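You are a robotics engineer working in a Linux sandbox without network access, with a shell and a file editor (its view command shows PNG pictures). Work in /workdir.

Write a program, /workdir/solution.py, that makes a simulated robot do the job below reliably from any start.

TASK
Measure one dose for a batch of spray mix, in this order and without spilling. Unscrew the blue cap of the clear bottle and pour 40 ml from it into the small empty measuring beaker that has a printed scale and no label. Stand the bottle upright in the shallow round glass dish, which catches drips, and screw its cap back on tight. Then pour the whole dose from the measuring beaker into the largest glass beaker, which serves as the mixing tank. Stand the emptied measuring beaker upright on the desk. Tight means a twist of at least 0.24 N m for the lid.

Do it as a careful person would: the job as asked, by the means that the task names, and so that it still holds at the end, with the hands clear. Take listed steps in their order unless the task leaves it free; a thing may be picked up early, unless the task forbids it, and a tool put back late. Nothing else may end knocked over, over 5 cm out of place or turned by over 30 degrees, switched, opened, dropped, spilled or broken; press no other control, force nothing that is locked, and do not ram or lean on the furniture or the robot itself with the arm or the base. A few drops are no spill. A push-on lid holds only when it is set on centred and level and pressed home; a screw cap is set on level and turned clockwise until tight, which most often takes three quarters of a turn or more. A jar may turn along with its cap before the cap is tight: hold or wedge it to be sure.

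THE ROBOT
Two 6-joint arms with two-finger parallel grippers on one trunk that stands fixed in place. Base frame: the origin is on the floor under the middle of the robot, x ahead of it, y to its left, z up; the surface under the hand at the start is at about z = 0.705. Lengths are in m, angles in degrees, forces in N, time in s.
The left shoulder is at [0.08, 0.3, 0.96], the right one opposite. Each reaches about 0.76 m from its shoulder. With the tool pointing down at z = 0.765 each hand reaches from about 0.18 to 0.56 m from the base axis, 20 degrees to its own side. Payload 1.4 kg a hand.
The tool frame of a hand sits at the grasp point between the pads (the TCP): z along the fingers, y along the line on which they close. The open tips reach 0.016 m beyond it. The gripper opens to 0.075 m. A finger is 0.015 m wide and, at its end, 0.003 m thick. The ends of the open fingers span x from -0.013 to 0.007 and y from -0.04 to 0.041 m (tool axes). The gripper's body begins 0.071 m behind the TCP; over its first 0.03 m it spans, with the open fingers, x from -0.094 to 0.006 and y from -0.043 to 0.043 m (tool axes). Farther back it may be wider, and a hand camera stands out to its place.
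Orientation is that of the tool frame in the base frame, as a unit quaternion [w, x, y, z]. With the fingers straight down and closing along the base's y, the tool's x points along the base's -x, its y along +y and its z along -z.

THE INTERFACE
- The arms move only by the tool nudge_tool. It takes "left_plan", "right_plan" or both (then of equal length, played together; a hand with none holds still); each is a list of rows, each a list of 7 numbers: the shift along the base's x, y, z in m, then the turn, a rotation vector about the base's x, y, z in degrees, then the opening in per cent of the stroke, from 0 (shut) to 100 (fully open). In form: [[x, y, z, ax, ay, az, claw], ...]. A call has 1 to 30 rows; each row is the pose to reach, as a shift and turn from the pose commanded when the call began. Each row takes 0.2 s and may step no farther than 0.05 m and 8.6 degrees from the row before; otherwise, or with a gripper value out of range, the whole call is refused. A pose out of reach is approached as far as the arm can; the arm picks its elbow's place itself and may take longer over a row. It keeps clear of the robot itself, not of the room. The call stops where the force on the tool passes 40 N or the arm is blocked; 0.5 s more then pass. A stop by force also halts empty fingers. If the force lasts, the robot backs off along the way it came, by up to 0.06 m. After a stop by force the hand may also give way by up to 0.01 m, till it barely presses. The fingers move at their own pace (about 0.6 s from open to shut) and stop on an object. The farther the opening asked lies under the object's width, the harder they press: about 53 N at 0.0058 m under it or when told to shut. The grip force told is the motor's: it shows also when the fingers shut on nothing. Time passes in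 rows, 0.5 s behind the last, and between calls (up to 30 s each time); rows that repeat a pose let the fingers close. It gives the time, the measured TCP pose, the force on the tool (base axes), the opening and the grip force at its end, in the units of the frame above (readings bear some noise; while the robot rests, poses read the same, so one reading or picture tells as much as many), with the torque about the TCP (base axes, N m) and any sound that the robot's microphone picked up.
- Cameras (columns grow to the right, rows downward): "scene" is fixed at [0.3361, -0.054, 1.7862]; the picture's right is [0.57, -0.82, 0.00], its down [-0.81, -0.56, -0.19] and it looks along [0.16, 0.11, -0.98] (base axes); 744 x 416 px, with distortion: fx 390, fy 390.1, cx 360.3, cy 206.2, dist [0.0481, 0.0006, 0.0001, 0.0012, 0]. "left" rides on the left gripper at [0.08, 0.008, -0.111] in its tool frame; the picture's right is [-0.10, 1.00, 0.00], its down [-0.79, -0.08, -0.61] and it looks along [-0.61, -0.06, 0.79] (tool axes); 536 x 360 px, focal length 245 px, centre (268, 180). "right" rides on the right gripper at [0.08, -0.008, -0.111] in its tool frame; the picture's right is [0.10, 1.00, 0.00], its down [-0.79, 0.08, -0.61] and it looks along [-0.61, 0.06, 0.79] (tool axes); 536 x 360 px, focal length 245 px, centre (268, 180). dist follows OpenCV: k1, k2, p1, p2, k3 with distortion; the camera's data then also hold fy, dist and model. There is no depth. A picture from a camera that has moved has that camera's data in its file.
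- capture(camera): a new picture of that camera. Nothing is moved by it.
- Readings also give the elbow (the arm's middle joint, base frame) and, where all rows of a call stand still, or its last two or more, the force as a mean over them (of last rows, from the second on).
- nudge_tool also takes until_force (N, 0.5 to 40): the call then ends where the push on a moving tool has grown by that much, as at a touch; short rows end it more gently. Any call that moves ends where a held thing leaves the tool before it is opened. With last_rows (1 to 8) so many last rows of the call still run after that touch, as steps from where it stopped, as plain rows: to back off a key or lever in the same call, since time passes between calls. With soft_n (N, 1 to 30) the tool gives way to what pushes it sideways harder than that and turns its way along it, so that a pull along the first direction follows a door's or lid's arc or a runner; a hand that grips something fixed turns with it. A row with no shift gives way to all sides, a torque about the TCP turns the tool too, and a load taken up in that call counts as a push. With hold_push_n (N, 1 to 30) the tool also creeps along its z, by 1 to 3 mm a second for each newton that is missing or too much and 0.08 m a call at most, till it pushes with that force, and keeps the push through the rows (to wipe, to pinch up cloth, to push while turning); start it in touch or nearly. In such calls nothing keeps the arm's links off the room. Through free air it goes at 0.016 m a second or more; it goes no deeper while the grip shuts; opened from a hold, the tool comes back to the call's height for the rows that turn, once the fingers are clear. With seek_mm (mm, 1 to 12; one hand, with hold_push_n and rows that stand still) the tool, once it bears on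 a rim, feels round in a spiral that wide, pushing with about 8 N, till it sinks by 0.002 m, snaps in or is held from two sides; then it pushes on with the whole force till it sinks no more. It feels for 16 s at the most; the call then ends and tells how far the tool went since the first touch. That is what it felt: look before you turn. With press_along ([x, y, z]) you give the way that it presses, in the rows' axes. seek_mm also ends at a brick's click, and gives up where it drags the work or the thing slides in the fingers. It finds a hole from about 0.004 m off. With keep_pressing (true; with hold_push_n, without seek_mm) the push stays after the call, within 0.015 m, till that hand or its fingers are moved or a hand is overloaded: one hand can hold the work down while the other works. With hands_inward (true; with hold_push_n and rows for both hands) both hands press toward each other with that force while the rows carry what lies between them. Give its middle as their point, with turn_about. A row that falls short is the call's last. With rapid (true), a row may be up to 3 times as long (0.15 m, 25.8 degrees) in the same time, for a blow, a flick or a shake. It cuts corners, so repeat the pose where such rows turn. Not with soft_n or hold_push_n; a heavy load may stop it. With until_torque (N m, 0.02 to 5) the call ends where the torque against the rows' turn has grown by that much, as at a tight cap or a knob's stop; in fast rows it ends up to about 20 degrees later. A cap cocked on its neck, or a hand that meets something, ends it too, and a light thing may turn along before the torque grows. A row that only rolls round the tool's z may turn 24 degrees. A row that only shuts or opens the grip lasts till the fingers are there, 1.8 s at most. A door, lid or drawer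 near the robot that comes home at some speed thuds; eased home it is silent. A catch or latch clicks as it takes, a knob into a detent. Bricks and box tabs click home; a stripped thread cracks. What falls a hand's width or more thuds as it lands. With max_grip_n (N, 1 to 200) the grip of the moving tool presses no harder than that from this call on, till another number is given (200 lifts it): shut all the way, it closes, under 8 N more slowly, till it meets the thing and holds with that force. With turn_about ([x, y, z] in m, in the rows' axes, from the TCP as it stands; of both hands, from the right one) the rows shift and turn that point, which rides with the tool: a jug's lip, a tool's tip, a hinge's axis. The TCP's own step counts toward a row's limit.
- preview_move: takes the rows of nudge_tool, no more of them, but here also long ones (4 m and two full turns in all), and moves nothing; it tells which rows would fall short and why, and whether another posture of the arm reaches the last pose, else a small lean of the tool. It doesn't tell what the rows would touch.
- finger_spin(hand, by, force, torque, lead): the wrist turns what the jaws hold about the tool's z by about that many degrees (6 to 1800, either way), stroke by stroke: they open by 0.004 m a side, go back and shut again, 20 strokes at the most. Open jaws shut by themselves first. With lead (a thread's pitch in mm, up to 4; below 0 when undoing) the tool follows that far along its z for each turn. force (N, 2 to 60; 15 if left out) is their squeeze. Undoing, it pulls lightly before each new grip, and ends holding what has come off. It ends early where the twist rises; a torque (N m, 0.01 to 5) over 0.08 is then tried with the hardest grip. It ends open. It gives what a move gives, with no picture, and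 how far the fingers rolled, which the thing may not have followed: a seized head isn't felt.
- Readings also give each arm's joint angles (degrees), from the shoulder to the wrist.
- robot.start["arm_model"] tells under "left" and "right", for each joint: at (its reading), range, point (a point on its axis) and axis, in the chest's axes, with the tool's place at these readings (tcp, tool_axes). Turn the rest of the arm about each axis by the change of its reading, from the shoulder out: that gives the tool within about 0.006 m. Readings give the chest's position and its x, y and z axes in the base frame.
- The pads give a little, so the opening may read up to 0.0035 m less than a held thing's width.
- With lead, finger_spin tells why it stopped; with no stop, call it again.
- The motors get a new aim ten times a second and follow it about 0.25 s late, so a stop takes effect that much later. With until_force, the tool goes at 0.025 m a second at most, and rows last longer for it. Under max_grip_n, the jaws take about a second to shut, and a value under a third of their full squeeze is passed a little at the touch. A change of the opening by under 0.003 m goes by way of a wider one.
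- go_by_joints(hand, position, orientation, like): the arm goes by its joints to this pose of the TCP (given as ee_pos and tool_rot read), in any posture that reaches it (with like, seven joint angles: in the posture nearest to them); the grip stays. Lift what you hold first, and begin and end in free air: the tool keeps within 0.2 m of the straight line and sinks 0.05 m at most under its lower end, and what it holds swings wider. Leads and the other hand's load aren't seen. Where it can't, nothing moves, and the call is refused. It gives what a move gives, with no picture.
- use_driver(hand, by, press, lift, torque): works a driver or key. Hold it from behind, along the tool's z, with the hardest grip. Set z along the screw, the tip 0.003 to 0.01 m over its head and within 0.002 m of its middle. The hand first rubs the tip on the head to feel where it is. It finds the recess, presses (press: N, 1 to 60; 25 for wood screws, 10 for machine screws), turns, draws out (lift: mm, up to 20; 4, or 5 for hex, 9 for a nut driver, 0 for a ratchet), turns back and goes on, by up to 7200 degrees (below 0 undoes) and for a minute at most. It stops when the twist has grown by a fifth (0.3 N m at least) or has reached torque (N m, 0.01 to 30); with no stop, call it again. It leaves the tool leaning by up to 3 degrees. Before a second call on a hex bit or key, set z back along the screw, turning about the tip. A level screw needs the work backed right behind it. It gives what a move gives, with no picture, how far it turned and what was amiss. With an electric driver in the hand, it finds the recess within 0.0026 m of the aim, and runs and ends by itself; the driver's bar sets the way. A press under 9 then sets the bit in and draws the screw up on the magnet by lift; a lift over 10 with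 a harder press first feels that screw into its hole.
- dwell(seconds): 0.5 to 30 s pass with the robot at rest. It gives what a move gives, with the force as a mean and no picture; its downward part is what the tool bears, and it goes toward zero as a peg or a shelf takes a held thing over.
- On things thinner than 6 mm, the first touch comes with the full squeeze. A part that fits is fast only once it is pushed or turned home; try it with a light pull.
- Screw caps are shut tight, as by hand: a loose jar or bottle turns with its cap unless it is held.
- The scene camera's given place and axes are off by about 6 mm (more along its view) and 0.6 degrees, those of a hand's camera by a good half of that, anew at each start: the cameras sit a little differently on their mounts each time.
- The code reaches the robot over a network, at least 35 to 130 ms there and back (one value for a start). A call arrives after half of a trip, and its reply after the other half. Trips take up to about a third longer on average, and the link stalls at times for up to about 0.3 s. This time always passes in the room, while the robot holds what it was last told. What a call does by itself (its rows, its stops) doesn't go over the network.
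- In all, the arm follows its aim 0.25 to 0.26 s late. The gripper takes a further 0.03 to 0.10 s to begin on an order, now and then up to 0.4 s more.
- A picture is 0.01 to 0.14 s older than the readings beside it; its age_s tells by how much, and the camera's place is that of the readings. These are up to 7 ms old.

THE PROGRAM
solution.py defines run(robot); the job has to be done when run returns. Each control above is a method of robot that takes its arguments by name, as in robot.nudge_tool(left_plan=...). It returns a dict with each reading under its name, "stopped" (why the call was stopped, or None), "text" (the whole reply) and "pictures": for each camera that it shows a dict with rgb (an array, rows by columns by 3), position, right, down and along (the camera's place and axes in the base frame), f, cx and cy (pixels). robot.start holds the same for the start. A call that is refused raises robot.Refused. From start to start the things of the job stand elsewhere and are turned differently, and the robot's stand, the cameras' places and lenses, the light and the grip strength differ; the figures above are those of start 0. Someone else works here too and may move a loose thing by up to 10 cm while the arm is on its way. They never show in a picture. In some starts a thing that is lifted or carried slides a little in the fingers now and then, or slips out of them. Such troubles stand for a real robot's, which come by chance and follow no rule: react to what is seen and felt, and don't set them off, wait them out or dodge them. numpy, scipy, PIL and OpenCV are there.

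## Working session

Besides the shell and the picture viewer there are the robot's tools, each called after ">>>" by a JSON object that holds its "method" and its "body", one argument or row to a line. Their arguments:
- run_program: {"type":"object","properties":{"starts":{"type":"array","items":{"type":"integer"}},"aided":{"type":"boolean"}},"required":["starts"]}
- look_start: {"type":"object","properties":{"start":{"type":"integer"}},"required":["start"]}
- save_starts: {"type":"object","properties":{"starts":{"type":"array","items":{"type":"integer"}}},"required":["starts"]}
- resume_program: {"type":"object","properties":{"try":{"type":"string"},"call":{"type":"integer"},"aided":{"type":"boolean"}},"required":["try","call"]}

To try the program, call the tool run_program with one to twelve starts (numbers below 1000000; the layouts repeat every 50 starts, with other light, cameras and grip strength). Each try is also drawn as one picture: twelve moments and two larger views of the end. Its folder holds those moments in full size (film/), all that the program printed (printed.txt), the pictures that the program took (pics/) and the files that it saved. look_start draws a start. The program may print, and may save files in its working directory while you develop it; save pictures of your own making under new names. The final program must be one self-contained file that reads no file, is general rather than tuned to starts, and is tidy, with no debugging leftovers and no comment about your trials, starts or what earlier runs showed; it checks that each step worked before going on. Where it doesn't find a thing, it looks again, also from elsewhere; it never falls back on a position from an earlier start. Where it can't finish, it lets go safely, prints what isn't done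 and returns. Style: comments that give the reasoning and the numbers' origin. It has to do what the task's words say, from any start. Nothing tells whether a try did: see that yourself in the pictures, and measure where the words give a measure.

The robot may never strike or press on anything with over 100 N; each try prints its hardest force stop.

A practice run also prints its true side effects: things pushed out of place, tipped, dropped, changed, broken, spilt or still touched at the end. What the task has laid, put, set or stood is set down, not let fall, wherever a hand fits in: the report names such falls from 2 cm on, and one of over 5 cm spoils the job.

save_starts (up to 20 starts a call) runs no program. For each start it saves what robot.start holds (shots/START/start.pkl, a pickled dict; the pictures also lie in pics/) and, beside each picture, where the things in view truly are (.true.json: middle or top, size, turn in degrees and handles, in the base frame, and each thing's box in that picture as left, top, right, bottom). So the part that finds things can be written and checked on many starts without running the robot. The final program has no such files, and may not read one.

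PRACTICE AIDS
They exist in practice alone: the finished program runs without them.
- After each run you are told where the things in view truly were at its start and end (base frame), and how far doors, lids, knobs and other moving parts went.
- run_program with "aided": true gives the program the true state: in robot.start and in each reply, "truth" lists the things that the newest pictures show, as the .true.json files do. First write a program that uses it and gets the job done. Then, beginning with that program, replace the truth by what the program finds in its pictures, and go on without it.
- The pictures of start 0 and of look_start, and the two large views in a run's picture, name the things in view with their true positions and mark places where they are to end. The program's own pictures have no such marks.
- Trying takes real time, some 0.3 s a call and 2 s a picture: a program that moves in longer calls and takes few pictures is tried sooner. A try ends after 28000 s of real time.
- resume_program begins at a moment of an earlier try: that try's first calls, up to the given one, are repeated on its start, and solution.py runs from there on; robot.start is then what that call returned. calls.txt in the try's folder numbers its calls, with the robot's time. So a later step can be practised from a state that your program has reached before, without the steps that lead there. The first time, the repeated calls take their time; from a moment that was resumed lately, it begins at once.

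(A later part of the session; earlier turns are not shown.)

```bash
cd /workdir; cat src/p4_job.py
```

```text
# --------------------------------------------------------------------------------------------------- job

# The right hand holds the bottle's body from the side, its camera above, looking down on neck and desk. The
# wrist can do that only with the fingers turned well to the left of the arm's bearing.
BOTTLE_LEAN, BOTTLE_GRIP_HEIGHT, BOTTLE_OFFSET = 56.0, 0.066, 68.0
BOTTLE_OFFSETS = (68, 64, 61, 58, 75, 52, 85, 45, 95, 35, 110)  # others to choose from where things are in the way
# The left hand takes the cap from the other side, its camera below and level with the neck. A stroke is as
# long as it can swing beside the right hand, and between strokes it opens by 10 mm a side.
CAP_LEAN, CAP_STROKE, CAP_GRIP_RISE, CAP_CLAW = 45.0, 50.0, 0.004, 72.0
CAP_TIP = 12.0  # as it is set on; the hand's own droop takes 2 to 7 degrees off that
CAP_TORQUE = 0.45  # N m, about twice what counts as tight
BEAKER_LEAN, BEAKER_GRIP_HEIGHT = 55.0, 0.046  # under its flare, and with the camera clear of the desk
TANK_HEIGHT = STACKS["tank"][0][1]
CARRY_HEIGHT = 0.035  # clears the dish, sag included, and is no long fall
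DISH_FLOOR = 0.004
GOOD_FIT = {"beaker": 0.33, "tank": 0.33, "dish": 0.24}  # a little over what chance matches score in a wide search
SHOVE = 0.13  # someone may have moved a thing by 0.1, and the cameras disagree by the rest


class Job:
    """The steps. Each can be begun anew from wherever a trouble has left things.

    A planning step weighs poses by their room in m; the small factors turn lesser wishes into such room.
    """

    def __init__(self, robot):
        self.robot, self.readings = robot, dict(robot.start)
        self.left, self.right = (Arm(robot, hand, self.readings) for hand in SIDE)
        self.desk = Desk({"left": self.left, "right": self.right})
        self.feet = self.desk.feet
        self.capped, self.in_dish = True, False
        self.station = None  # where both hands work on the cap: spot, right heading, first left heading
        self.cap_reach = 0.66  # how far from its base the left arm is trusted to work on the cap
        self.seat = None  # as the cap came off: the left tool's turn, and the arms' disagreement about the ring
        self.screwed = 0.0  # how far the cap has been turned since it was set on
        self.dish_home = None  # the bottle's foot and the right heading when it was stood in the dish
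        self.beaker_arm = self.left
        self.beaker_home = None  # the same for the measuring beaker and its hand, and that hand's plumb there
        self.dose = 0.0
        self.blind = []  # camera places from which the thing sought did not show
        self.lost = None  # how a vessel slipped from a hand, until it has been looked for

    # ------------------------------------------------------------------------------------------- finding

    @staticmethod
    def aside(arm):
        """A pose in which the arm hides nothing of the work from the scene camera."""
        side = SIDE[arm.hand]
        if arm.holds_vessel:
            foot = on_desk(arm_base(arm.hand) + 0.36 * toward(-22 * side)) + 0.15 * UP  # higher than any of the things
            return arm.held.standing(foot, -22 * side + BOTTLE_OFFSET * (arm.held.name == "bottle"))
        return np.array([0.19, -0.40 * side, 0.93]), tool_frame(-35 * side, 0)

    def scene(self):
        return View(self.robot.capture(camera="scene")["pictures"]["scene"])

    def survey(self):
        """Takes both arms out of the way, finds the four things from above and sees where the hand cameras sit."""
        arms = (self.left, self.right)
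        starts = [arm.pose for arm in arms]
        paths = [[blend(arm.pose, self.aside(arm), share) for share in np.linspace(0.1, 1, 10)] for arm in arms]
        plans = {arm.hand + "_plan": arm.rows(path, arm.pose) for arm, path in zip(arms, paths)}
        reply = self.robot.nudge_tool(**plans)
        for arm, start, path in zip(arms, starts, paths):
            arm.book(reply, start, path[-1])
            picture = self.robot.capture(camera=arm.hand)["pictures"][arm.hand]
            arm.camera = camera_place(arm.hand, [self.robot.start["pictures"][arm.hand], picture])
        view = self.scene()
        self.desk.front = front_edge(view)
        self.feet.clear()
        for name in ("bottle", "dish", "tank", "beaker"):
            found = self.sightings(view, name)
            self.feet[name] = found[0] if found else self.search_by_hand(name)
        places = np.array(list(self.feet.values()))  # the rest of the desk's things are taken to begin behind these
        self.desk.back = max(self.feet["beaker"][0] + 0.15, places[:, 0].max() + 0.075)
        self.desk.wall = min(Desk.WALL_Y, places[:, 1].min() - 0.28)

    def sightings(self, view, name, near=None):
        """Where the scene camera shows a thing within the hands' reach; near an earlier place, if it has one."""
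        def possible(foot):
            others = [(other, at) for other, at in self.feet.items() if other != name and near is None]
            free = all(apart(foot, at) > STACKS[other][0][0] + 0.5 * STACKS[name][0][0] for other, at in others)
            hands = {"tank": ["left"], "beaker": ["left", "right"]}.get(name, ["right"])
            reached = all(apart(foot, arm_base(hand)) < 0.7 for hand in hands) and foot[0] > self.desk.front - 0.005
            return free and reached and (near is None or apart(foot, near) < SHOVE + 0.03)
        if name == "bottle" and self.capped:
            found = blue_blobs(view, DESK + MOUTH_HEIGHT)
        else:
            places = [np.array([0.46 + x, y, DESK]) for x, y in grid(0.6, 0.04) if abs(x) < 0.26]
            found = Lines(view).from_above(name, [place for place in places if possible(place)])
            # Seen from above, an empty beaker has the desk's colour, and one with a sample in it hasn't.
            colour = cv2.blur(tint(view.rgb), (5, 5))
            plain = np.median(sample(colour, view.pixels([place for place in places if place[0] > self.desk.front])))
            found = [foot for foot in found if name != "beaker" or
                     sample(colour, view.pixels([foot, foot + 0.015 * UP, foot + 0.03 * UP])).min() > plain - 0.1]
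        return [on_desk(foot) for foot in found if possible(foot)]

    def find_from_above(self, view, name, near=None):
        found = self.sightings(view, name, near)
        if not found:
            raise Trouble(f"the {name} is not to be seen")
        self.feet[name] = found[0]

    def clear_view(self, seeker=None):
        """Takes the arms out of the scene camera's way; one that holds a vessel goes only if it is the seeker."""
        for arm in sorted((self.left, self.right), key=lambda arm: arm is not seeker):
            if (arm is seeker or not arm.holds_vessel) and apart(arm.pose[0], self.aside(arm)[0]) > 0.03:
                self.desk.travel(arm, self.aside(arm))

    def glance(self, *names):
        """Notes where these things stand now, as far as the scene camera has them in view."""
        view = self.scene()
        for name in names:
            self.feet[name] = (self.sightings(view, name, self.feet[name]) + [self.feet[name]])[0]

    def look_again(self, arm, name, known):
        """Looks from above around where a thing was last known to be."""
        self.clear_view(arm)
        self.feet[name] = known
        self.glance(name)

    def search_by_hand(self, name):
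        """Looks the desk over patch by patch with an empty hand's camera, from above the tallest of the things."""
        arm, desk = self.left if name in ("tank", "beaker") else self.right, self.desk
        sight = unit(np.array([0.0, -0.4, 1.0])) @ CAMERA_AXES[arm.hand]  # to a part of the picture beyond the fingers
        for x, y in itertools.product((0.2, 0.08), {"beaker": (0.0,), "tank": (0.12, 0.28)}.get(name, (-0.15, -0.33))):
            self.feet[name] = spot = np.array([desk.front + x, y, DESK])
            turns = [tool_frame(heading, lean) for heading in range(0, 360, 30) for lean in (-15, -35, -55)]
            poses = [(spot - R @ (distance * sight + arm.camera), R) for R in turns for distance in (0.34, 0.4)]
            pose = roomiest([(0.1 * (pose[0][2] - DESK - 0.17), pose) for pose in poses if pose[0][2] > DESK + 0.17],
                            lambda pose: desk.room(arm, [pose], desk.posts(), desk.other_arm(arm)))
            if pose is not None:
                desk.travel(arm, pose)
                arm.wait(1.1)
                seen = self.see_bottle(arm.look()) if name == "bottle" else self.see_glass(arm.look(), name)
                desk.travel(arm, self.aside(arm))
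                if seen is not None:
                    return on_desk(seen[0])
        raise Trouble(f"the {name} is not to be seen")

    def see_glass(self, view, name, radius=SHOVE, hidden=False):
        """A glass thing in a hand's picture, or None: the point plumb under its rim's middle, and its axis."""
        lines, height = Lines(view, hidden), OUTLINES[name]["circles"][0][1]
        least = GOOD_FIT[name] - 0.04 * (radius < 0.03)
        others = [at for other, at in self.feet.items() if other not in (name, "bottle", "beaker")]
        shape = "beaker with dose" if name == "beaker" and self.dose > DOSE - 4 else name
        fits = [lines.find(shape, self.feet[name], min(0.03, radius))]
        if radius > 0.03 and fits[0][0] < least + 0.12:
            score, foot, axis = lines.find(shape, self.feet[name], radius)
            fits.append((score - 0.07, foot, axis))  # a wide search meets better chance matches
        for score, foot, axis in sorted(fits, key=lambda fit: -fit[0]):
            foot = foot + height * (axis - UP)
            near = abs(foot[2] - DESK) < 0.045 and apart(foot, self.feet[name]) < SHOVE + 0.03
            if score > least and near and all(apart(foot, at) > 0.04 for at in others):
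                return foot, axis
        return None

    def see_neck(self, view, radius):
        """The middle of the bottle's ring as the right hand's camera shows it from above, or None."""
        near = self.feet["bottle"] + RING_HEIGHT * UP
        if not self.capped:
            return fit_ring(view, near, radius)[0]
        cap = fit_cap(view, near + CAP_TIGHT * UP, radius)
        return None if cap is None else cap - CAP_TIGHT * UP

    def see_bottle(self, view):
        neck = self.see_neck(view, SHOVE)
        return None if neck is None else (neck - RING_HEIGHT * UP, UP)

    def stale(self, pose):
        """The dislike of looking once more from near where nothing showed."""
        camera = pose[0] + pose[1] @ CAMERA_PLACE["left"]
        return sum(max(0.0, 0.02 - 0.17 * np.linalg.norm(camera - old)) for old in self.blind)

    def approach(self, arm, name, plan, see):
        """Goes to where the plan looks at a thing from, until it is seen where the plan took it to be.

        plan() gives a choice that begins with that pose, see(view) the thing's foot and axis or None.
        """
        known = self.feet[name]
        for _ in range(5):
            choice = plan()
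            if choice is None:
                self.look_again(arm, name, known)
                raise Trouble(f"the {arm.hand} hand has no room at the {name}")
            self.desk.travel(arm, choice[0])
            arm.settle(choice[0], 0.008, 1)
            arm.wait(1.1)  # the soft links swing on after the motors have stopped
            view = arm.look()
            seen = see(view)
            if seen is None:
                self.blind.append(view.position)
                self.look_again(arm, name, known)
                continue
            self.blind.clear()
            moved, self.feet[name] = apart(seen[0], self.feet[name]), seen[0]
            if moved < 0.04:
                return choice, view, seen[1]
        raise Trouble(f"the {arm.hand} hand's camera does not find the {name}")

    # ------------------------------------------------------------------------------------------ carrying

    @staticmethod
    def raise_load(arm):
        if arm.held_point()[2] < DESK + 0.6 * CARRY_HEIGHT:
            arm.lift(CARRY_HEIGHT)

    def carry(self, arm, spot, heading):
        """Brings the held thing upright over a spot."""
        self.raise_load(arm)
        goal = arm.held.standing(on_desk(spot) + CARRY_HEIGHT * UP, heading)
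        self.desk.travel(arm, goal)
        arm.settle(goal, 0.004, 2)

    def put_down(self, arm, surface=DESK):
        arm.lower_to_touch(arm.pose[0][2] + surface - arm.held_point()[2])
        self.feet[arm.held.name] = arm.held_point()

    def let_go(self, arm):
        """Opens the hand round a thing that stands, and draws it up clear of it."""
        name = arm.held.name
        self.feet[name] = arm.held_point()
        arm.relax(0.004)
        arm.open()
        self.withdraw(arm, name)

    def withdraw(self, arm, name):
        """The open fingers go up and, as far as room and reach call for it, back along the thing's sides."""
        p, R = arm.pose
        posts, other = self.desk.posts(ignore=[name]), self.desk.other_arm(arm)
        clear = max(self.feet[name][2] + STACKS[name][-1][1] + 0.05 - p[2], 0.025)
        for up, backs, within in ((0.025, (0.0, 0.02, 0.04), 0.006), (clear, (0.02, 0.04, 0.06), 0.015)):
            options = [(0.15 * back, (p + up * UP - back * toward(arm.heading), R)) for back in backs]
            pose = roomiest(options, lambda pose: self.desk.room(arm, [pose], posts, other), least=-0.02)
            arm.settle(pose or options[-1][1], within, 2, 2 * within)

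    # ---------------------------------------------------------------------------------------- the bottle

    @staticmethod
    def bottle_headings(foot):
        return [(0.0002 * abs(offset - BOTTLE_OFFSET), bearing("right", foot) + offset) for offset in BOTTLE_OFFSETS]

    def bottle_grip(self, heading, height=BOTTLE_GRIP_HEIGHT):
        """The pads' middle is 3 mm short of the TCP."""
        return self.feet["bottle"] + height * UP + 0.003 * toward(heading), tool_frame(heading, BOTTLE_LEAN, True)

    def take_bottle(self):
        """The open fingers have 4 mm to spare on each side, so they come down over the neck, aimed thrice more."""
        right = self.right
        if right.held:
            return

        def plan():
            posts, other = self.desk.posts(ignore=["bottle"]), self.desk.other_arm(right)
            options = [(dislike + self.stale(self.bottle_grip(h, 0.2)), h)
                       for dislike, h in self.bottle_headings(self.feet["bottle"])]
            heading = roomiest(options, lambda h: self.desk.room(
                right, [self.bottle_grip(h, z) for z in (BOTTLE_GRIP_HEIGHT, 0.13, 0.2)], posts, other, STROKE))
            return None if heading is None else (self.bottle_grip(heading, 0.2), heading)
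        (_, heading), view, _ = self.approach(right, "bottle", plan, self.see_bottle)
        neck = self.feet["bottle"] + RING_HEIGHT * UP
        self.feet["bottle"] = right.set_plumb(Lines(view).bottle_axis(neck), neck) - RING_HEIGHT * UP
< truncated lines 264-649 >
...ind, beside) < 0)
                views.append((dislike, azimuth, pose, np.c_[sight, np.full(12, 0.015)]))
        plans = {}

        def room(way):
            azimuth, heading = way
            poses = [bottle_tipped(right.held, rim, heading, azimuth, tilt) for tilt in (98, 85, 70, 50, 25, 0)]
            gap = desk.room(right, poses, posts, NOTHING, load_posts=beside)
            if gap < 0.004:
                return gap
            sweep, pouring = desk.other_arm(left, poses), desk.balls(right, poses[1])[0]

            def view_room(view):
                return min(desk.room(left, [view[0]], posts, sweep), gap_to_posts(view[1], beside) + 0.02,
                           gap_to_balls(view[1], pouring) + 0.02)
            # The ring is fitted best from within 65 degrees of its axis.
            view = roomiest([(dislike + 0.0001 * abs(azimuth - 45 - at), (pose, sight))
                             for dislike, at, pose, sight in views if abs(azimuth - at) < 70], view_room)
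            if view is None:
                return -1.0
            plans[way] = view[0], heading, azimuth
            return min(gap, view_room(view))
        ahead = bearing("right", foot)
        way = roomiest([(0.00015 * (abs(offset - 100) + abs(between - 35)), (ahead + offset, ahead + offset - between))
                        for offset in (100, 85, 115, 70, 130, 55) for between in (35, 20, 50)], room, enough=0.025)
        return plans.get(way)

    def pour_dose(self):
        """The left hand, cap in its fingers, holds its camera on the beaker while the right hand pours."""
        left, right = self.left, self.right
        self.take_bottle()
        if right.held_point()[1] > self.feet["beaker"][1]:  # from the left hand's side it would have to pass that hand
            self.raise_load(right)
            for arm in (left, right):
                self.desk.travel(arm, self.aside(arm))
        self.glance("tank")  # the left hand is to stay low beside it, and it may have been moved
        seen = []

        def see(view):
            """At long reach the camera's reading leans by degrees; turned back by them, the beaker's place is true."""
            found = self.see_glass(view, "beaker")
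            if found is None:
                return None
            seen[:] = found[0] + Gauge.RIM_HEIGHT * UP, found[1]
            if len(self.blind) < 2 and Gauge(view, *seen).faintness > 0.32:  # it may read better from elsewhere
                return None
            return on_desk(view.position + swing(seen[1], UP) @ (seen[0] - view.position)), UP
        (_, heading, azimuth), _, _ = self.approach(left, "beaker", self.plan_pour, see)
        pour = Pour(left, right, heading, azimuth, self.feet["beaker"] + Gauge.RIM_HEIGHT * UP, seen, self.dose)
        self.raise_load(right)
        self.desk.travel(right, pour.pose(0))
        self.check_bottle_in_hand()
        try:
            pour.meter()
        finally:
            self.dose = pour.volume
            if right.held:
                pour.tip_to(0)
        print(f"The measuring beaker holds {self.dose:.1f} ml.")

    # ------------------------------------------------------------------------------------------ the tank

    @staticmethod
    def beaker_tipped(held, rim, heading, azimuth, tilt):
        """The lip is as low as the beaker's own wall allows, and so far in that it is still over the tank if the
        beaker slides through the fingers till its flare stops it, which is 22 mm."""
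        wall = min(0.072 * np.cos(np.radians(tilt)), 0.040 / np.tan(np.radians(max(tilt, 1))))
        lip = rim + (0.024 + max(0.0, wall)) * UP - 0.008 * toward(azimuth)
        return held.pouring(lip, heading, azimuth, tilt, 0.072, 0.025)

    def plan_emptying(self, arm, held):
        """A pose that shows the tank, the heading and the azimuth to tip toward, and the room that this has."""
        desk, foot = self.desk, on_desk(self.feet["tank"])
        rim, posts, other = foot + TANK_HEIGHT * UP, desk.posts(ignore=["beaker"]), desk.other_arm(arm)
        beside = desk.posts(ignore=["beaker", "tank"])

        def room(way):
            poses = [self.beaker_tipped(held, rim, *way, tilt) for tilt in (120, 105, 85, 60, 30, 0)]
            return desk.room(arm, poses, posts, other, WIDTHS["beaker"], held, beside)
        # Tipped partly forward, the beaker pours clear of the lower finger.
        ahead = bearing(arm.hand, foot)
        ways = [(0.00002 * abs(offset) + 0.0001 * abs(abs(between) - 35), (ahead + offset, ahead + offset + between))
                for offset in range(-90, 91, 15) for between in (-35, 35, -20, 20, -50, 50)]
        way = roomiest(ways, room, enough=0.02)
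        if way is None:
            return None
        # The camera looks level. Tipped by 28 degrees, far from spilling, it has the tank below and beside the beaker.
        wanted, options = np.vstack([circle(rim, UP, 0.05, 8), foot]), []
        for turned, sidelong, distance, elevation in itertools.product(
                range(-75, 76, 15), (-31, 31), (0.25, 0.22, 0.28), (30, 36, 24)):
            heading = way[0] + turned
            R = turn(toward(heading + 90), 28) @ held.standing(foot, heading)[1]
            camera = rim - distance * turn(toward(heading + sidelong + 90), elevation) @ toward(heading + sidelong)
            pose = camera - R @ arm.camera, R
            if in_plain_view(arm.hand, *pose, wanted):
                dislike = 0.00008 * abs(turned) + 0.1 * abs(distance - 0.25) + 0.0004 * abs(elevation - 30)
                options.append((dislike + self.stale(pose), pose))
        pose = roomiest(options, lambda pose: desk.room(arm, [pose], posts, other, WIDTHS["beaker"], held))
        return None if pose is None else (pose, *way, room(way))

    def beaker_grip(self, heading, back=0.0, up=0.0):
        return (self.feet["beaker"] + (BEAKER_GRIP_HEIGHT + up) * UP + (0.003 - back) * toward(heading),
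                tool_frame(heading, BEAKER_LEAN))

    def plan_beaker_grip(self, arm):
        """A pose that shows the measuring beaker, the heading to grip it with, and the room that this has."""
        posts, other = self.desk.posts(ignore=["beaker"]), self.desk.other_arm(arm)
        ahead = bearing(arm.hand, self.feet["beaker"])

        def room(heading):
            poses = [self.beaker_grip(heading, *by) for by in ((0, 0), (0.015, 0.03), (0.06, 0.06))]
            return self.desk.room(arm, poses, posts, other, STROKE)
        heading = roomiest([(0.00005 * abs(h - ahead) + self.stale(self.beaker_grip(h, 0.06, 0.06)), h)
                            for h in ahead + np.arange(-90, 91, 10)], room)
        return None if heading is None else (self.beaker_grip(heading, 0.06, 0.06), heading, room(heading))

    def choose_beaker_arm(self):
        """The tank stands on the left hand's side, but it may stand so close that only the right one gets by it."""
        def room(arm):
            grip = self.plan_beaker_grip(arm)
            emptying = grip and self.plan_emptying(arm, Held("beaker", self.beaker_grip(grip[1]), self.feet["beaker"]))
            return min(grip[-1], emptying[-1] + 0.005) if emptying else -1.0
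        arm = roomiest([(0.0, self.left), (0.005, self.right)], room, enough=0.016)
        if arm is None:
            raise Trouble("neither hand has room to take the measuring beaker and empty it")
        return arm

    def take_beaker(self):
        """Looks at the measuring beaker from 6 cm and again from 3 cm above its grip, and shuts the hand on it."""
        if self.beaker_arm.held:
            return
        self.clear_view()
        self.glance("tank", "beaker")  # one picture has the gap between them right
        from_above = self.feet["beaker"]
        arm = self.beaker_arm = self.choose_beaker_arm()
        (_, heading, _), _, axis = self.approach(
            arm, "beaker", lambda: self.plan_beaker_grip(arm), lambda view: self.see_glass(view, "beaker"))
        self.feet["beaker"] = arm.set_plumb(axis, self.feet["beaker"] + Gauge.RIM_HEIGHT * UP) - Gauge.RIM_HEIGHT * UP
        arm.settle(self.beaker_grip(heading, 0.015, 0.03), 0.003, 2, 0.015)
        seen = self.see_glass(arm.look(), "beaker", 0.015)
        if seen is None or np.linalg.norm(seen[0] - self.feet["beaker"]) > 0.016:
            raise Trouble(f"the measuring beaker is not before the {arm.hand} hand")
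        self.feet["beaker"] = seen[0]
        if apart(seen[0], from_above) < 0.03:  # by so much the cameras disagree, and about the tank as well
            self.feet["tank"] = self.feet["tank"] + flat(seen[0] - from_above)
        arm.settle(self.beaker_grip(heading), 0.002, 3, 0.012)
        arm.shut_on("beaker", self.feet["beaker"], max_grip_n=30)  # thin glass
        self.beaker_home = self.feet["beaker"], arm.heading, arm.plumb

    def empty_beaker(self):
        """Finds the tank past the held beaker, checks it once more from over its rim, and tips the dose in."""
        self.take_beaker()
        arm = self.beaker_arm
        self.raise_load(arm)

        def see(view, radius=SHOVE):
            beaker = view.behind(arm.held_point(0.036), arm.pose[1] @ arm.held.axis, 0.029, 0.039)
            return self.see_glass(view, "tank", radius, beaker)
        (_, heading, azimuth, _), _, axis = self.approach(arm, "tank", lambda: self.plan_emptying(arm, arm.held), see)
        self.feet["tank"] = arm.set_plumb(axis, self.feet["tank"] + TANK_HEIGHT * UP) - TANK_HEIGHT * UP

        def tipped(*tilts):
            rim = self.feet["tank"] + TANK_HEIGHT * UP
            return [self.beaker_tipped(arm.held, rim, heading, azimuth, tilt) for tilt in tilts]
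        above = raised(*tipped(20), 0.015)
        self.desk.travel(arm, above)
        arm.settle(above, 0.004, 2)
        seen = see(arm.look(), 0.02)
        if seen is None:
            raise Trouble("the tank is not under the measuring beaker")
        self.feet["tank"] = seen[0]
        arm.follow(tipped(30, 40, 45), 0.02, 7.0)
        arm.settle(*tipped(45), 0.004, 2)
        # 40 ml reach the lip at about 65 degrees and are out by 95; the rest drains the last drops.
        arm.follow(tipped(*range(50, 96, 5)), 0.02, 3.5)
        arm.follow(tipped(*range(100, 121, 5)), 0.02, 6.0)
        arm.wait(2.0)
        self.dose = 0.0
        arm.follow(tipped(*range(110, -1, -10)), 0.03, 8.0)

    def stand_beaker(self):
        """Stands the beaker where it was taken from, and sees that it stands there and is empty."""
        arm = self.beaker_arm
        home, heading, plumb = self.beaker_home
        if arm.held:
            arm.use_plumb(plumb)
            self.carry(arm, home, heading)
            self.put_down(arm, home[2])
            self.let_go(arm)
        arm.settle(self.beaker_grip(heading, 0.06, 0.06), 0.01, 1)
        view = arm.look()
        seen = self.see_glass(view, "beaker", 0.03)
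        self.desk.travel(arm, self.aside(arm))
        if seen is None:
            self.find_from_above(self.scene(), "beaker", self.feet["beaker"])
        elif (Gauge(view, seen[0] + Gauge.RIM_HEIGHT * UP, seen[1]).volume() or 0.0) > 8:
            self.empty_beaker()
            raise Trouble("the measuring beaker was not empty")

    # ------------------------------------------------------------------------------------------- trouble

    def draw_back(self):
        """Brings the hands back to where a step can begin anew."""
        for arm in (self.left, self.right):
            if arm.held and arm.held.name == "cap" and self.capped:
                arm.held = None
            elif arm.held and arm.held.name == "cap" and apart(arm.pose[0], self.feet["bottle"]) < 0.06:
                arm.lift(0.04)
            tip = np.r_[arm.pose[0], 0.0][None]
            gap, name = min([(1.0, "")] + [(gap_to_posts(tip, self.desk.stack(name)), name) for name in self.feet])
            if self.lost and self.lost.arm is arm:  # what it lost may stand anywhere under it
                gap, name = 0.0, self.lost.name
            if not arm.held:
                arm.open()
                if gap < 0.06:
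                    self.withdraw(arm, name)
        if self.lost:
            self.look_again(self.lost.arm, self.lost.name, self.feet[self.lost.name])
            self.lost = None

    def set_aside(self, arm):
        """Stands what a hand holds on the nearest free spot of the desk, unless it stands already, and lets go."""
        desk, here = self.desk, arm.held_point()
        if here[2] > DESK + 0.02:
            posts, other, offset = desk.posts(), desk.other_arm(arm), BOTTLE_OFFSET * (arm.held.name == "bottle")
            spots = [np.array([x, y, DESK]) for x in np.arange(desk.front + 0.06, desk.back - 0.06, 0.03)
                     for y in np.arange(-0.4, 0.4, 0.03)]
            options = [(0.05 * apart(spot, here), (spot, bearing(arm.hand, spot) + offset)) for spot in spots]
            place = roomiest(options, lambda at: desk.room(arm, [arm.held.standing(*at)], posts, other, STROKE),
                             least=0.0)
            if place is None:
                raise Trouble(f"there is no free spot for the {arm.held.name}")
            self.carry(arm, *place)
            self.put_down(arm)
        self.let_go(arm)

    def works(self, name, step):
        try:
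            step()
            return True
        except (Trouble, self.robot.Refused) as trouble:
            print(f"While trying to {name}: {trouble}")
            if isinstance(trouble, Slipped) and trouble.name != "cap":
                self.lost, self.feet[trouble.name] = trouble, on_desk(trouble.near)
            return False

    def attempt(self, name, step):
        """Tries a step up to five times, but anew only once both hands are clear; tells whether it was done."""
        for _ in range(5):
            if self.works(name, step):
                return True
            if not any(self.works("draw back", self.draw_back) for _ in range(3)):
                break
        return False

    def give_up(self):
        """Leaves nothing hanging in a hand."""
        for arm in (self.right, self.left):
            self.attempt(f"free the {arm.hand} hand", lambda: arm.held and self.set_aside(arm))


def run(robot):
    job = Job(robot)
    steps = [("find the things", job.survey),
             ("unscrew the cap", job.uncap),
             ("pour 40 ml into the measuring beaker", job.pour_dose),
             ("stand the bottle in the dish", job.stand_in_dish),
             ("screw the cap on tight", job.recap),
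             ("slide the dish back to its place", job.return_dish),
             ("pour the dose into the tank", job.empty_beaker),
             ("stand the measuring beaker on the desk", job.stand_beaker)]
    while steps and job.attempt(*steps[0]):
        steps.pop(0)
    if steps:
        job.give_up()
    print("Not done: " + "; ".join(name for name, _ in steps) + "." if steps else "The job is done.")
```

```bash
cd /workdir; sed -n 262,470p src/p4_job.py
```

```text
        neck = self.feet["bottle"] + RING_HEIGHT * UP
        self.feet["bottle"] = right.set_plumb(Lines(view).bottle_axis(neck), neck) - RING_HEIGHT * UP
        self.grip_bottle(heading, (0.135, 0.105, BOTTLE_GRIP_HEIGHT))

    def grip_bottle(self, heading, heights):
        """Looks at the neck from each of the heights, and shuts the hand where it was last seen."""
        right = self.right
        for height in heights:
            right.settle(self.bottle_grip(heading, height), 0.002, 2, 0.015)
            neck = self.see_neck(right.look(), 0.015)
            if neck is None:
                raise Trouble("the bottle is not under the right hand")
            self.feet["bottle"] = neck - RING_HEIGHT * UP
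        right.settle(self.bottle_grip(heading), 0.003, 2)
        right.shut_on("bottle", self.feet["bottle"])
        self.check_bottle_in_hand(standing=True)

    def check_bottle_in_hand(self, standing=False):
        """Sees where the neck is in the hand. A bottle that slid in the air has turned between the pads."""
        right, held = self.right, self.right.held
        self.feet["bottle"] = right.held_point()
        if self.capped:
            neck = self.see_neck(right.look(), 0.03)
        else:
            neck, _ = fit_ring(right.look(), right.held_point(RING_HEIGHT), 0.025, right.pose[1] @ held.axis)
        if neck is None:
            raise Trouble("the bottle's neck does not show in the right hand")
        p, R = right.pose
        if not standing:
            pads = held.foot - (held.foot @ held.axis) * held.axis
            held.axis = unit((neck - p) @ R - pads)
        held.foot = (neck - p) @ R - RING_HEIGHT * held.axis
        self.feet["bottle"] = right.held_point()

    def straighten_bottle(self):
        """The bottle may have tipped or slid in the fingers; let go, it stands straight and is gripped as at first."""
        right = self.right
        self.feet["bottle"] = right.held_point()
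        right.relax(0.004)
        right.open()
        self.grip_bottle(right.heading, (BOTTLE_GRIP_HEIGHT,))

    # ------------------------------------------------------------------------------------------- the cap

    @staticmethod
    def cap_grip(cap, heading):
        return cap + CAP_GRIP_RISE * UP, tool_frame(heading, CAP_LEAN)

    @staticmethod
    def slide_stops(start, end, count):
        """Feet and headings along a straight way; the fingers keep their angle to the arm's bearing."""
        offsets = np.linspace(*(heading - bearing("right", foot) for foot, heading in (start, end)), count + 1)[1:]
        feet = start[0] + np.linspace(0, 1, count + 1)[1:, None] * flat(end[0] - start[0])
        return [(foot, bearing("right", foot) + offset) for foot, offset in zip(feet, offsets)]

    def plan_station(self):
        """A spot near the dish that both hands work at well; with the bottle in it, one that it can be slid to.

        The cap goes back on best where it came off, as the arms' errors are then the same.
        """
        left, right, desk = self.left, self.right, self.desk
        here, dish = on_desk(right.held_point()), on_desk(self.feet["dish"])
        usual = self.station[0] if self.station else here
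        posts = desk.posts(ignore=["dish"] if self.in_dish else [])
        options, plans = [], {}
        for spot in [usual, here] + [np.array([0.44 + x, y - 0.1, DESK]) for x, y in grid(0.28, 0.02)]:
            reach = apart(spot, arm_base("left"))
            if reach < self.cap_reach and (spot is here or desk.front + 0.05 < spot[0] < desk.back - 0.06):
                dislike = 0.03 * apart(spot, dish) + 0.15 * max(0.0, reach - 0.57)
                options.append((dislike + 0.004 * (apart(spot, usual) > 0.005), spot))

        def room(spot):
            way = here + np.linspace(0.1, 1, 10)[:, None] * (spot - here) if self.in_dish else spot[None]
            gap = gap_to_posts(np.c_[way, np.full(len(way), STACKS["dish"][0][0])], posts)
            if gap < 0.012:
                return gap - 0.012
            best = -1.0
            for offset in (80, 68, 92, 58):
                end = spot, bearing("right", spot) + offset
                stops = self.slide_stops((here, right.heading), end, 3) if self.in_dish else [end]
                poses = [right.held.standing(*stop) for stop in stops]
                holding = min(gap, desk.room(right, poses, posts, NOTHING))
                for sweep in (-45, -38, -52, -60) if holding > max(0.0, best) + 0.003 else ():
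                    first = bearing("left", spot) + sweep
                    cap = spot + (RING_HEIGHT + CAP_TIGHT) * UP
                    strokes = [self.cap_grip(cap, first + CAP_STROKE * k / 2) for k in range(3)]
                    setting = strokes[2][0], tool_frame(first + CAP_STROKE, CAP_LEAN + CAP_TIP)
                    # At long reach the left hand is read up to 25 mm farther out than it is.
                    spare = desk.balls(left, self.cap_grip(cap + 0.025 * toward(first - sweep), first))[1]
                    beside = desk.room(left, strokes + [setting, raised(setting, 0.05)], posts,
                                       desk.balls(right, poses[-1])[0], 0.055)
                    value = min(holding, 0.005 + min(spare, beside))
                    if value > best + 0.003:
                        best, plans[tuple(spot)] = value, (*end, first)
                    if best > 0.027:
                        return best
            return best
        spot = roomiest(options, room)
        if spot is None:
            raise Trouble("there is no spot at which both hands can work on the cap")
        self.station = plans[tuple(spot)]

    @staticmethod
    def see_cap(view, near, radius, axis=UP):
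        cap = cap_from_side(view, near, radius, axis)
        if cap is None:
            raise Trouble("the left hand's camera does not find the cap")
        return cap

    def grip_cap(self, cap, heading):
        """Brings the left hand round the cap by sight, as its readings hide the joints' backlash, and shuts it."""
        left = self.left
        for _ in range(5):
            cap = self.see_cap(left.look(), cap, 0.045)
            goal = self.cap_grip(cap, heading)
            miss = np.linalg.norm(goal[0] - left.pose[0])
            if miss < 0.003:
                break
            if self.desk.balls(left, goal)[1] < 0.003:
                self.cap_reach = apart(self.station[0], arm_base("left")) - 0.03
                raise Trouble("the cap is at the end of the left arm's reach")
            left.settle(goal, 0.002, 2)
        if miss > 0.008:
            raise Trouble("the left hand does not come to rest round the cap")
        left.shut_on("cap", cap - 0.008 * UP)

    def reach_for_cap(self, heading):
        left, cap = self.left, self.right.held_point(RING_HEIGHT + CAP_TIGHT)
        before = self.cap_grip(cap + 0.035 * (UP - toward(heading)), heading)
        self.desk.travel(left, before)
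        left.settle(before, 0.003, 2)
        left.wait(0.9)
        self.grip_cap(cap, heading)

    def twist(self, angle, end, pace=7.5, **options):
        """Turns the left hand about the upright while its TCP goes to end; tells whether that was stopped."""
        p, R = self.left.pose
        shares = np.linspace(0, 1, int(np.ceil(abs(angle) / pace)) + 1)[1:]
        return self.left.play([(p + share * (end - p), turn(UP, share * angle) @ R) for share in shares], **options)

    def regrip_cap(self, heading):
        """The way back is in two halves, as the hand may sink when its joints come free."""
        left = self.left
        cap, home = left.held_point(0.008), left.pose[0]
        left.open(CAP_CLAW)
        for share in (0.4, 1.0):
            self.twist(share * (heading - left.heading), home, 8.4)
        self.grip_cap(cap, heading)

    def uncap(self):
        """The right hand holds the bottle on the desk, as it would else turn with its cap."""
        right = self.right
        if not self.capped:
            return
        self.take_bottle()
        self.plan_station()
        spot, heading, first = self.station
        if apart(spot, right.held_point()) > 0.005 or abs(heading - right.heading) > 6:
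            self.carry(right, spot, heading)
            self.put_down(right)
            self.straighten_bottle()
        self.reach_for_cap(first)
        self.unscrew(first)

    def unscrew(self, first):
        """Every stroke ends where the first began, so that the bottle is not drawn aside little by little."""
        left = self.left
        home = left.pose[0]
        for stroke in range(1, 15):
            self.twist(CAP_STROKE, np.r_[home[:2], left.pose[0][2] + 0.0005])
            # The thread runs for three quarters of a turn or more. From then on a light pull shows if it is free.
            if stroke * CAP_STROKE >= 300 and self.pull_cap():
                return
            self.regrip_cap(first)
        raise Trouble("the cap does not come off")

    def pull_cap(self):
        """Notes how the cap rests on the neck and lifts it; tells whether it has come off."""
        left = self.left
        view = left.look()
        cap = self.see_cap(view, left.held_point(0.008), 0.015)
        ring, _ = fit_ring(view, cap - CAP_LOOSE * UP, 0.005, cap=(cap, UP))
        if ring is None or np.linalg.norm(cap - CAP_LOOSE * UP - ring) > 0.004:
            ring = cap - CAP_LOOSE * UP
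        (p, R), rest, offset = left.pose, cap - ring, ring - self.right.held_point(RING_HEIGHT)
        left.held = Held("cap", (p, R), cap - 0.008 * UP)
        left.shift(0.03 * UP, 0.008)
        ring, _ = fit_ring(left.look(), ring, 0.02, cap=(left.held_point(0.008), UP))
        if ring is None or (left.held_point(0.008) - ring - rest)[2] < 0.005:
            left.shift(-0.03 * UP, 0.01)
            return False
        self.capped, self.seat = False, (R, offset)
        left.settle((p + 0.03 * UP, R), 0.004, 2)
        left.shift(0.02 * UP - 0.04 * toward(left.heading), 0.025)
        return True

    def seat_cap(self):
        """Sets the cap on the neck; gives how far under the hand its command has got in pressing it on.

        The cap has a millimetre of play, less than the camera errs in range. But a hand that is held up gives way
        at its wrist and slides outward. So the cap lands short with its near edge low, and slides till that hooks.
        """
        left, (level, offset), heading = self.left, self.seat, self.station[2] + CAP_STROKE
        level = turn(UP, heading - azimuth_of(level[:, 2])) @ level
        R = turn(toward(heading - 90), CAP_TIP) @ level
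        ring = self.right.held_point(RING_HEIGHT) + offset

        def off_seat(radius):
            """The cap's height over its seat, and the shift that would bring it onto the neck's axis."""
```

```bash
cd /workdir; sed -n 470,680p src/p4_job.py
```

```text
            """The cap's height over its seat, and the shift that would bring it onto the neck's axis."""
            nonlocal ring
            view, cap_axis = left.look(), left.pose[1] @ left.held.axis
            cap = cap_from_side(view, left.held_point(0.008), 0.015, cap_axis)
            if cap is None:  # the fingers still have it where it was seen last
                cap = left.held_point(0.008)
            left.held.foot = left.held.foot + (cap - left.held_point(0.008)) @ left.pose[1]
            ring, axis = fit_ring(view, ring, radius, cap=(cap, cap_axis))
            if ring is None:
                raise Trouble("the left hand's camera does not find the bottle's neck")
            along = (cap - ring) @ axis
            return along - CAP_LOOSE, flat(ring + along * axis - cap)
        above = ring + (CAP_LOOSE + 0.045) * UP - R @ (left.held.foot + 0.008 * left.held.axis), R
        self.desk.travel(left, above)
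        for short in (0.005, 0.007, 0.007, 0.003):
            left.settle(above, 0.004, 2)
            left.wait(0.9)
            # Short steps, each aimed anew: joints that keep moving one way have no backlash.
            for _ in range(14):
                height, across = off_seat(0.035)
                across = across - short * toward(heading)
                miss = np.linalg.norm(across)
                # The cap's skirt meets the neck 9 mm above its seat, so it comes down to that within a funnel.
                if miss < (0.004 if height < 0.011 else 0.002) and height < 0.016:
                    break
                funnel = 0.013 + np.clip(1.5 * (miss - 0.002), 0.0, 0.012)
                down = np.clip(height - funnel, -0.012 if funnel > 0.016 else 0.0, 0.008)
                left.play([(left.pose[0] + across * (height > 0.008) - down * UP, R)])
            above, pressed = raised(left.pose, 0.025), 0.0
            while miss < 0.004 and height > 0.005 and pressed < 0.024:  # some 7 N with these soft joints
                pressed += left.press(np.clip(height + 0.002, 0.006, 0.014))
                height, across = off_seat(0.015)
            if height < 0.005 and np.linalg.norm(across) < 0.008:
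                pressed += left.press(max(0.002, 0.012 - pressed), level @ R.T)
                if off_seat(0.015)[0] < 0.005:
                    return pressed
            left.shift(pressed * UP)
        raise Trouble("the cap does not go over the neck")

    def screw_tight(self, heading, pressed):
        """Tight is where a second grip, too, meets the torque at once."""
        left, right = self.left, self.right
        home, stopped = left.pose[0], False
        for _ in range(16):
            before, stopped_before = left.heading - right.heading, stopped
            pace = 7.5 if self.screwed < 170 else 4.0  # slower where it may get tight, as a stop comes late
            end = np.r_[home[:2], left.pose[0][2] - 0.0015]
            stopped = self.twist(-CAP_STROKE, end, pace, may_stop=True, until_torque=CAP_TORQUE)
            turned = before - (left.heading - right.heading)
            self.screwed += turned
            if stopped and stopped_before and turned < 22:
                return
            if pressed > 0.004 and not stopped:  # the thread has caught; still pressing, the open hand would sink
                left.shift(pressed * UP)
            pressed = 0.0
            self.regrip_cap(heading)
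        raise Trouble("the cap turns without getting tight")

    def recap(self):
        """Slides the bottle in its dish to where the left hand reaches it, sets the cap on and screws it tight."""
        left = self.left
        self.take_bottle()
        self.plan_station()
        spot, heading, first = self.station
        self.slide_dish(spot, heading)
        self.straighten_bottle()
        pressed = 0.0
        if left.held:
            pressed = self.seat_cap()
            self.capped, self.screwed = True, 0.0
        else:
            self.reach_for_cap(first + CAP_STROKE)
        self.screw_tight(first + CAP_STROKE, pressed)
        if self.screwed < 200:  # the thread is longer than that
            self.regrip_cap(first)
            self.unscrew(first)
            raise Trouble("the cap jammed on the neck and was taken off again")
        left.open()
        self.withdraw(left, "bottle")

    # ------------------------------------------------------------------------------------------ the dish

    def stand_in_dish(self):
        """Finds the dish with the camera of the hand that carries the bottle, and lowers the bottle into it."""
        right, desk = self.right, self.desk
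        if self.in_dish:
            return
        self.take_bottle()

        def plan():
            dish, posts = on_desk(self.feet["dish"]), desk.posts(ignore=["dish"])
            heading = roomiest(self.bottle_headings(dish), lambda h: desk.room(
                right, [right.held.standing(dish + z * UP, h) for z in (DISH_FLOOR, CARRY_HEIGHT)], posts, NOTHING))
            if heading is None:
                return None
            # From here the camera has the dish in view beside the bottle.
            posts, other = desk.posts(), desk.other_arm(right)
            options = [(0.0002 * abs(abs(side) - 60) + 0.05 * (z - 0.05) + 0.15 * (0.17 - distance),
                        right.held.standing(dish - distance * toward(heading + side) + z * UP, heading))
                       for side in (-75, -60, -45, 45, 60, 75) for distance in (0.17, 0.14, 0.11) for z in (0.05, 0.1)]
            pose = roomiest([(dislike + self.stale(pose), pose) for dislike, pose in options],
                            lambda pose: desk.room(right, [pose], posts, other))
            return None if pose is None else (pose, heading)
        self.raise_load(right)
        (_, heading), _, _ = self.approach(right, "dish", plan, lambda view: self.see_glass(view, "dish"))
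        self.check_bottle_in_hand()
        for _ in range(2):
            # The bottle has 9 mm to spare on each side; the dish shows through it as long as it hangs above.
            above = right.held.standing(self.feet["dish"] + 0.03 * UP, heading)
            desk.travel(right, above)
            right.settle(above, 0.003, 2)
            seen = self.see_glass(right.look(), "dish", 0.02)
            if seen is None:
                raise Trouble("the dish is not under the bottle")
            self.feet["dish"] = seen[0]
            if apart(seen[0], right.held_point()) < 0.008:
                break
        inward = -0.002 * toward(bearing("right", self.feet["dish"]))  # the hand drifts outward as it sinks
        right.settle(right.held.standing(self.feet["dish"] + inward + 0.025 * UP, heading), 0.002, 2)
        self.put_down(right, self.feet["dish"][2] + DISH_FLOOR)
        # Its rounded heel may have caught on the rim. Stirred under 2 N more, it slips in.
        p, R = right.pose
        right.play([(p + 0.007 * (toward(azimuth) * (azimuth < 720) - UP), R) for azimuth in range(0, 721, 60)])
        self.in_dish, self.dish_home = True, self.dish_home or (right.held_point(), right.heading)

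    def slide_dish(self, spot, heading):
        """Slides the bottle, which takes its dish along and turns it. It bears on the desk only lightly."""
        right = self.right
        start, level = (right.held_point(), right.heading), right.pose[0][2]
        count = int(np.ceil(max(apart(spot, start[0]) / 0.05, abs(heading - start[1]) / 15, 1)))
        stops = self.slide_stops(start, (spot, heading), count)
        for stop in stops + stops[-1:]:
            p, R = right.held.standing(*stop)
            level = min(level, right.pose[0][2])  # a hand that rises would lift the bottle over the rim
            right.follow([(np.r_[p[:2], level - 0.001], R)], 0.01, 4.0)
            self.feet["dish"] = self.feet["bottle"] = right.held_point()

    def return_dish(self):
        """Slides bottle and dish back as they came, lets go, and sees from above that they stand there together."""
        right, home = self.right, self.dish_home[0]
        self.desk.travel(self.left, self.aside(self.left))
        self.stand_in_dish()
        self.take_bottle()
        self.straighten_bottle()
        self.slide_dish(*self.dish_home)
        self.let_go(right)
        self.desk.travel(right, self.aside(right))
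        view = self.scene()
        self.find_from_above(view, "bottle", home)
        # From above the dish shows only while it is empty; it would have been left along the way that it was slid.
        longest = apart(home, self.station[0]) + 0.22
        empty = [foot for foot in self.sightings(view, "dish")
                 if apart(foot, home) + apart(foot, self.station[0]) < longest]
        if empty:
            self.in_dish, self.feet["dish"] = False, empty[0]
            raise Trouble("the bottle has left its dish")
        self.feet["dish"] = self.feet["bottle"]
        if apart(self.feet["bottle"], home) > 0.04:
            raise Trouble("the bottle is not where the dish belongs")

    # ------------------------------------------------------------------------------------------ the dose

    def plan_pour(self):
        """Where the left camera sees both the neck and the liquid, and how the right hand tips the bottle."""
        left, right, desk = self.left, self.right, self.desk
        foot = on_desk(self.feet["beaker"])
        rim, posts, beside = foot + Gauge.RIM_HEIGHT * UP, desk.posts(), desk.posts(ignore=["beaker"])
        wanted = np.vstack([circle(rim, UP, 0.032, 6), circle(foot, UP, 0.028, 6), rim + 0.055 * UP])
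        # From 35 degrees above, the desk is the liquid's background; from close by, a millilitre is most of a pixel.
        views = []
        for azimuth, elevation, distance, sidelong, lean in itertools.product(
                range(0, 181, 15), (36, 29, 44), (0.17, 0.2, 0.24), (-45, -30, 0, 30, 45), (25, 40, 55)):
            camera = foot + 0.025 * UP + distance * turn(toward(azimuth - 90), elevation) @ toward(azimuth)
            R = tool_frame(azimuth + 180 + sidelong, lean)
            pose = camera - R @ left.camera, R
            if in_plain_view("left", *pose, wanted):
                sight = np.vstack([camera + np.linspace(0.1, 0.8, 6)[:, None] * (end - camera) for end in (foot, rim)])
                behind = np.c_[foot - np.outer([0.04, 0.08], toward(azimuth)), [0.025, 0.025]]
                dislike = 0.0004 * abs(elevation - 36) + 0.1 * (distance - 0.17) + self.stale(pose)
                dislike += 0.005 * (gap_to_posts(behind, beside) < 0)
                views.append((dislike, azimuth, pose, np.c_[sight, np.full(12, 0.015)]))
        plans = {}

        def room(way):
            azimuth, heading = way
            poses = [bottle_tipped(right.held, rim, heading, azimuth, tilt) for tilt in (98, 85, 70, 50, 25, 0)]
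            gap = desk.room(right, poses, posts, NOTHING, load_posts=beside)
            if gap < 0.004:
                return gap
            sweep, pouring = desk.other_arm(left, poses), desk.balls(right, poses[1])[0]

            def view_room(view):
                return min(desk.room(left, [view[0]], posts, sweep), gap_to_posts(view[1], beside) + 0.02,
                           gap_to_balls(view[1], pouring) + 0.02)
            # The ring is fitted best from within 65 degrees of its axis.
            view = roomiest([(dislike + 0.0001 * abs(azimuth - 45 - at), (pose, sight))
                             for dislike, at, pose, sight in views if abs(azimuth - at) < 70], view_room)
            if view is None:
                return -1.0
            plans[way] = view[0], heading, azimuth
            return min(gap, view_room(view))
        ahead = bearing("right", foot)
        way = roomiest([(0.00015 * (abs(offset - 100) + abs(between - 35)), (ahead + offset, ahead + offset - between))
                        for offset in (100, 85, 115, 70, 130, 55) for between in (35, 20, 50)], room, enough=0.025)
        return plans.get(way)

    def pour_dose(self):
        """The left hand, cap in its fingers, holds its camera on the beaker while the right hand pours."""
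        left, right = self.left, self.right
        self.take_bottle()
        if right.held_point()[1] > self.feet["beaker"][1]:  # from the left hand's side it would have to pass that hand
```

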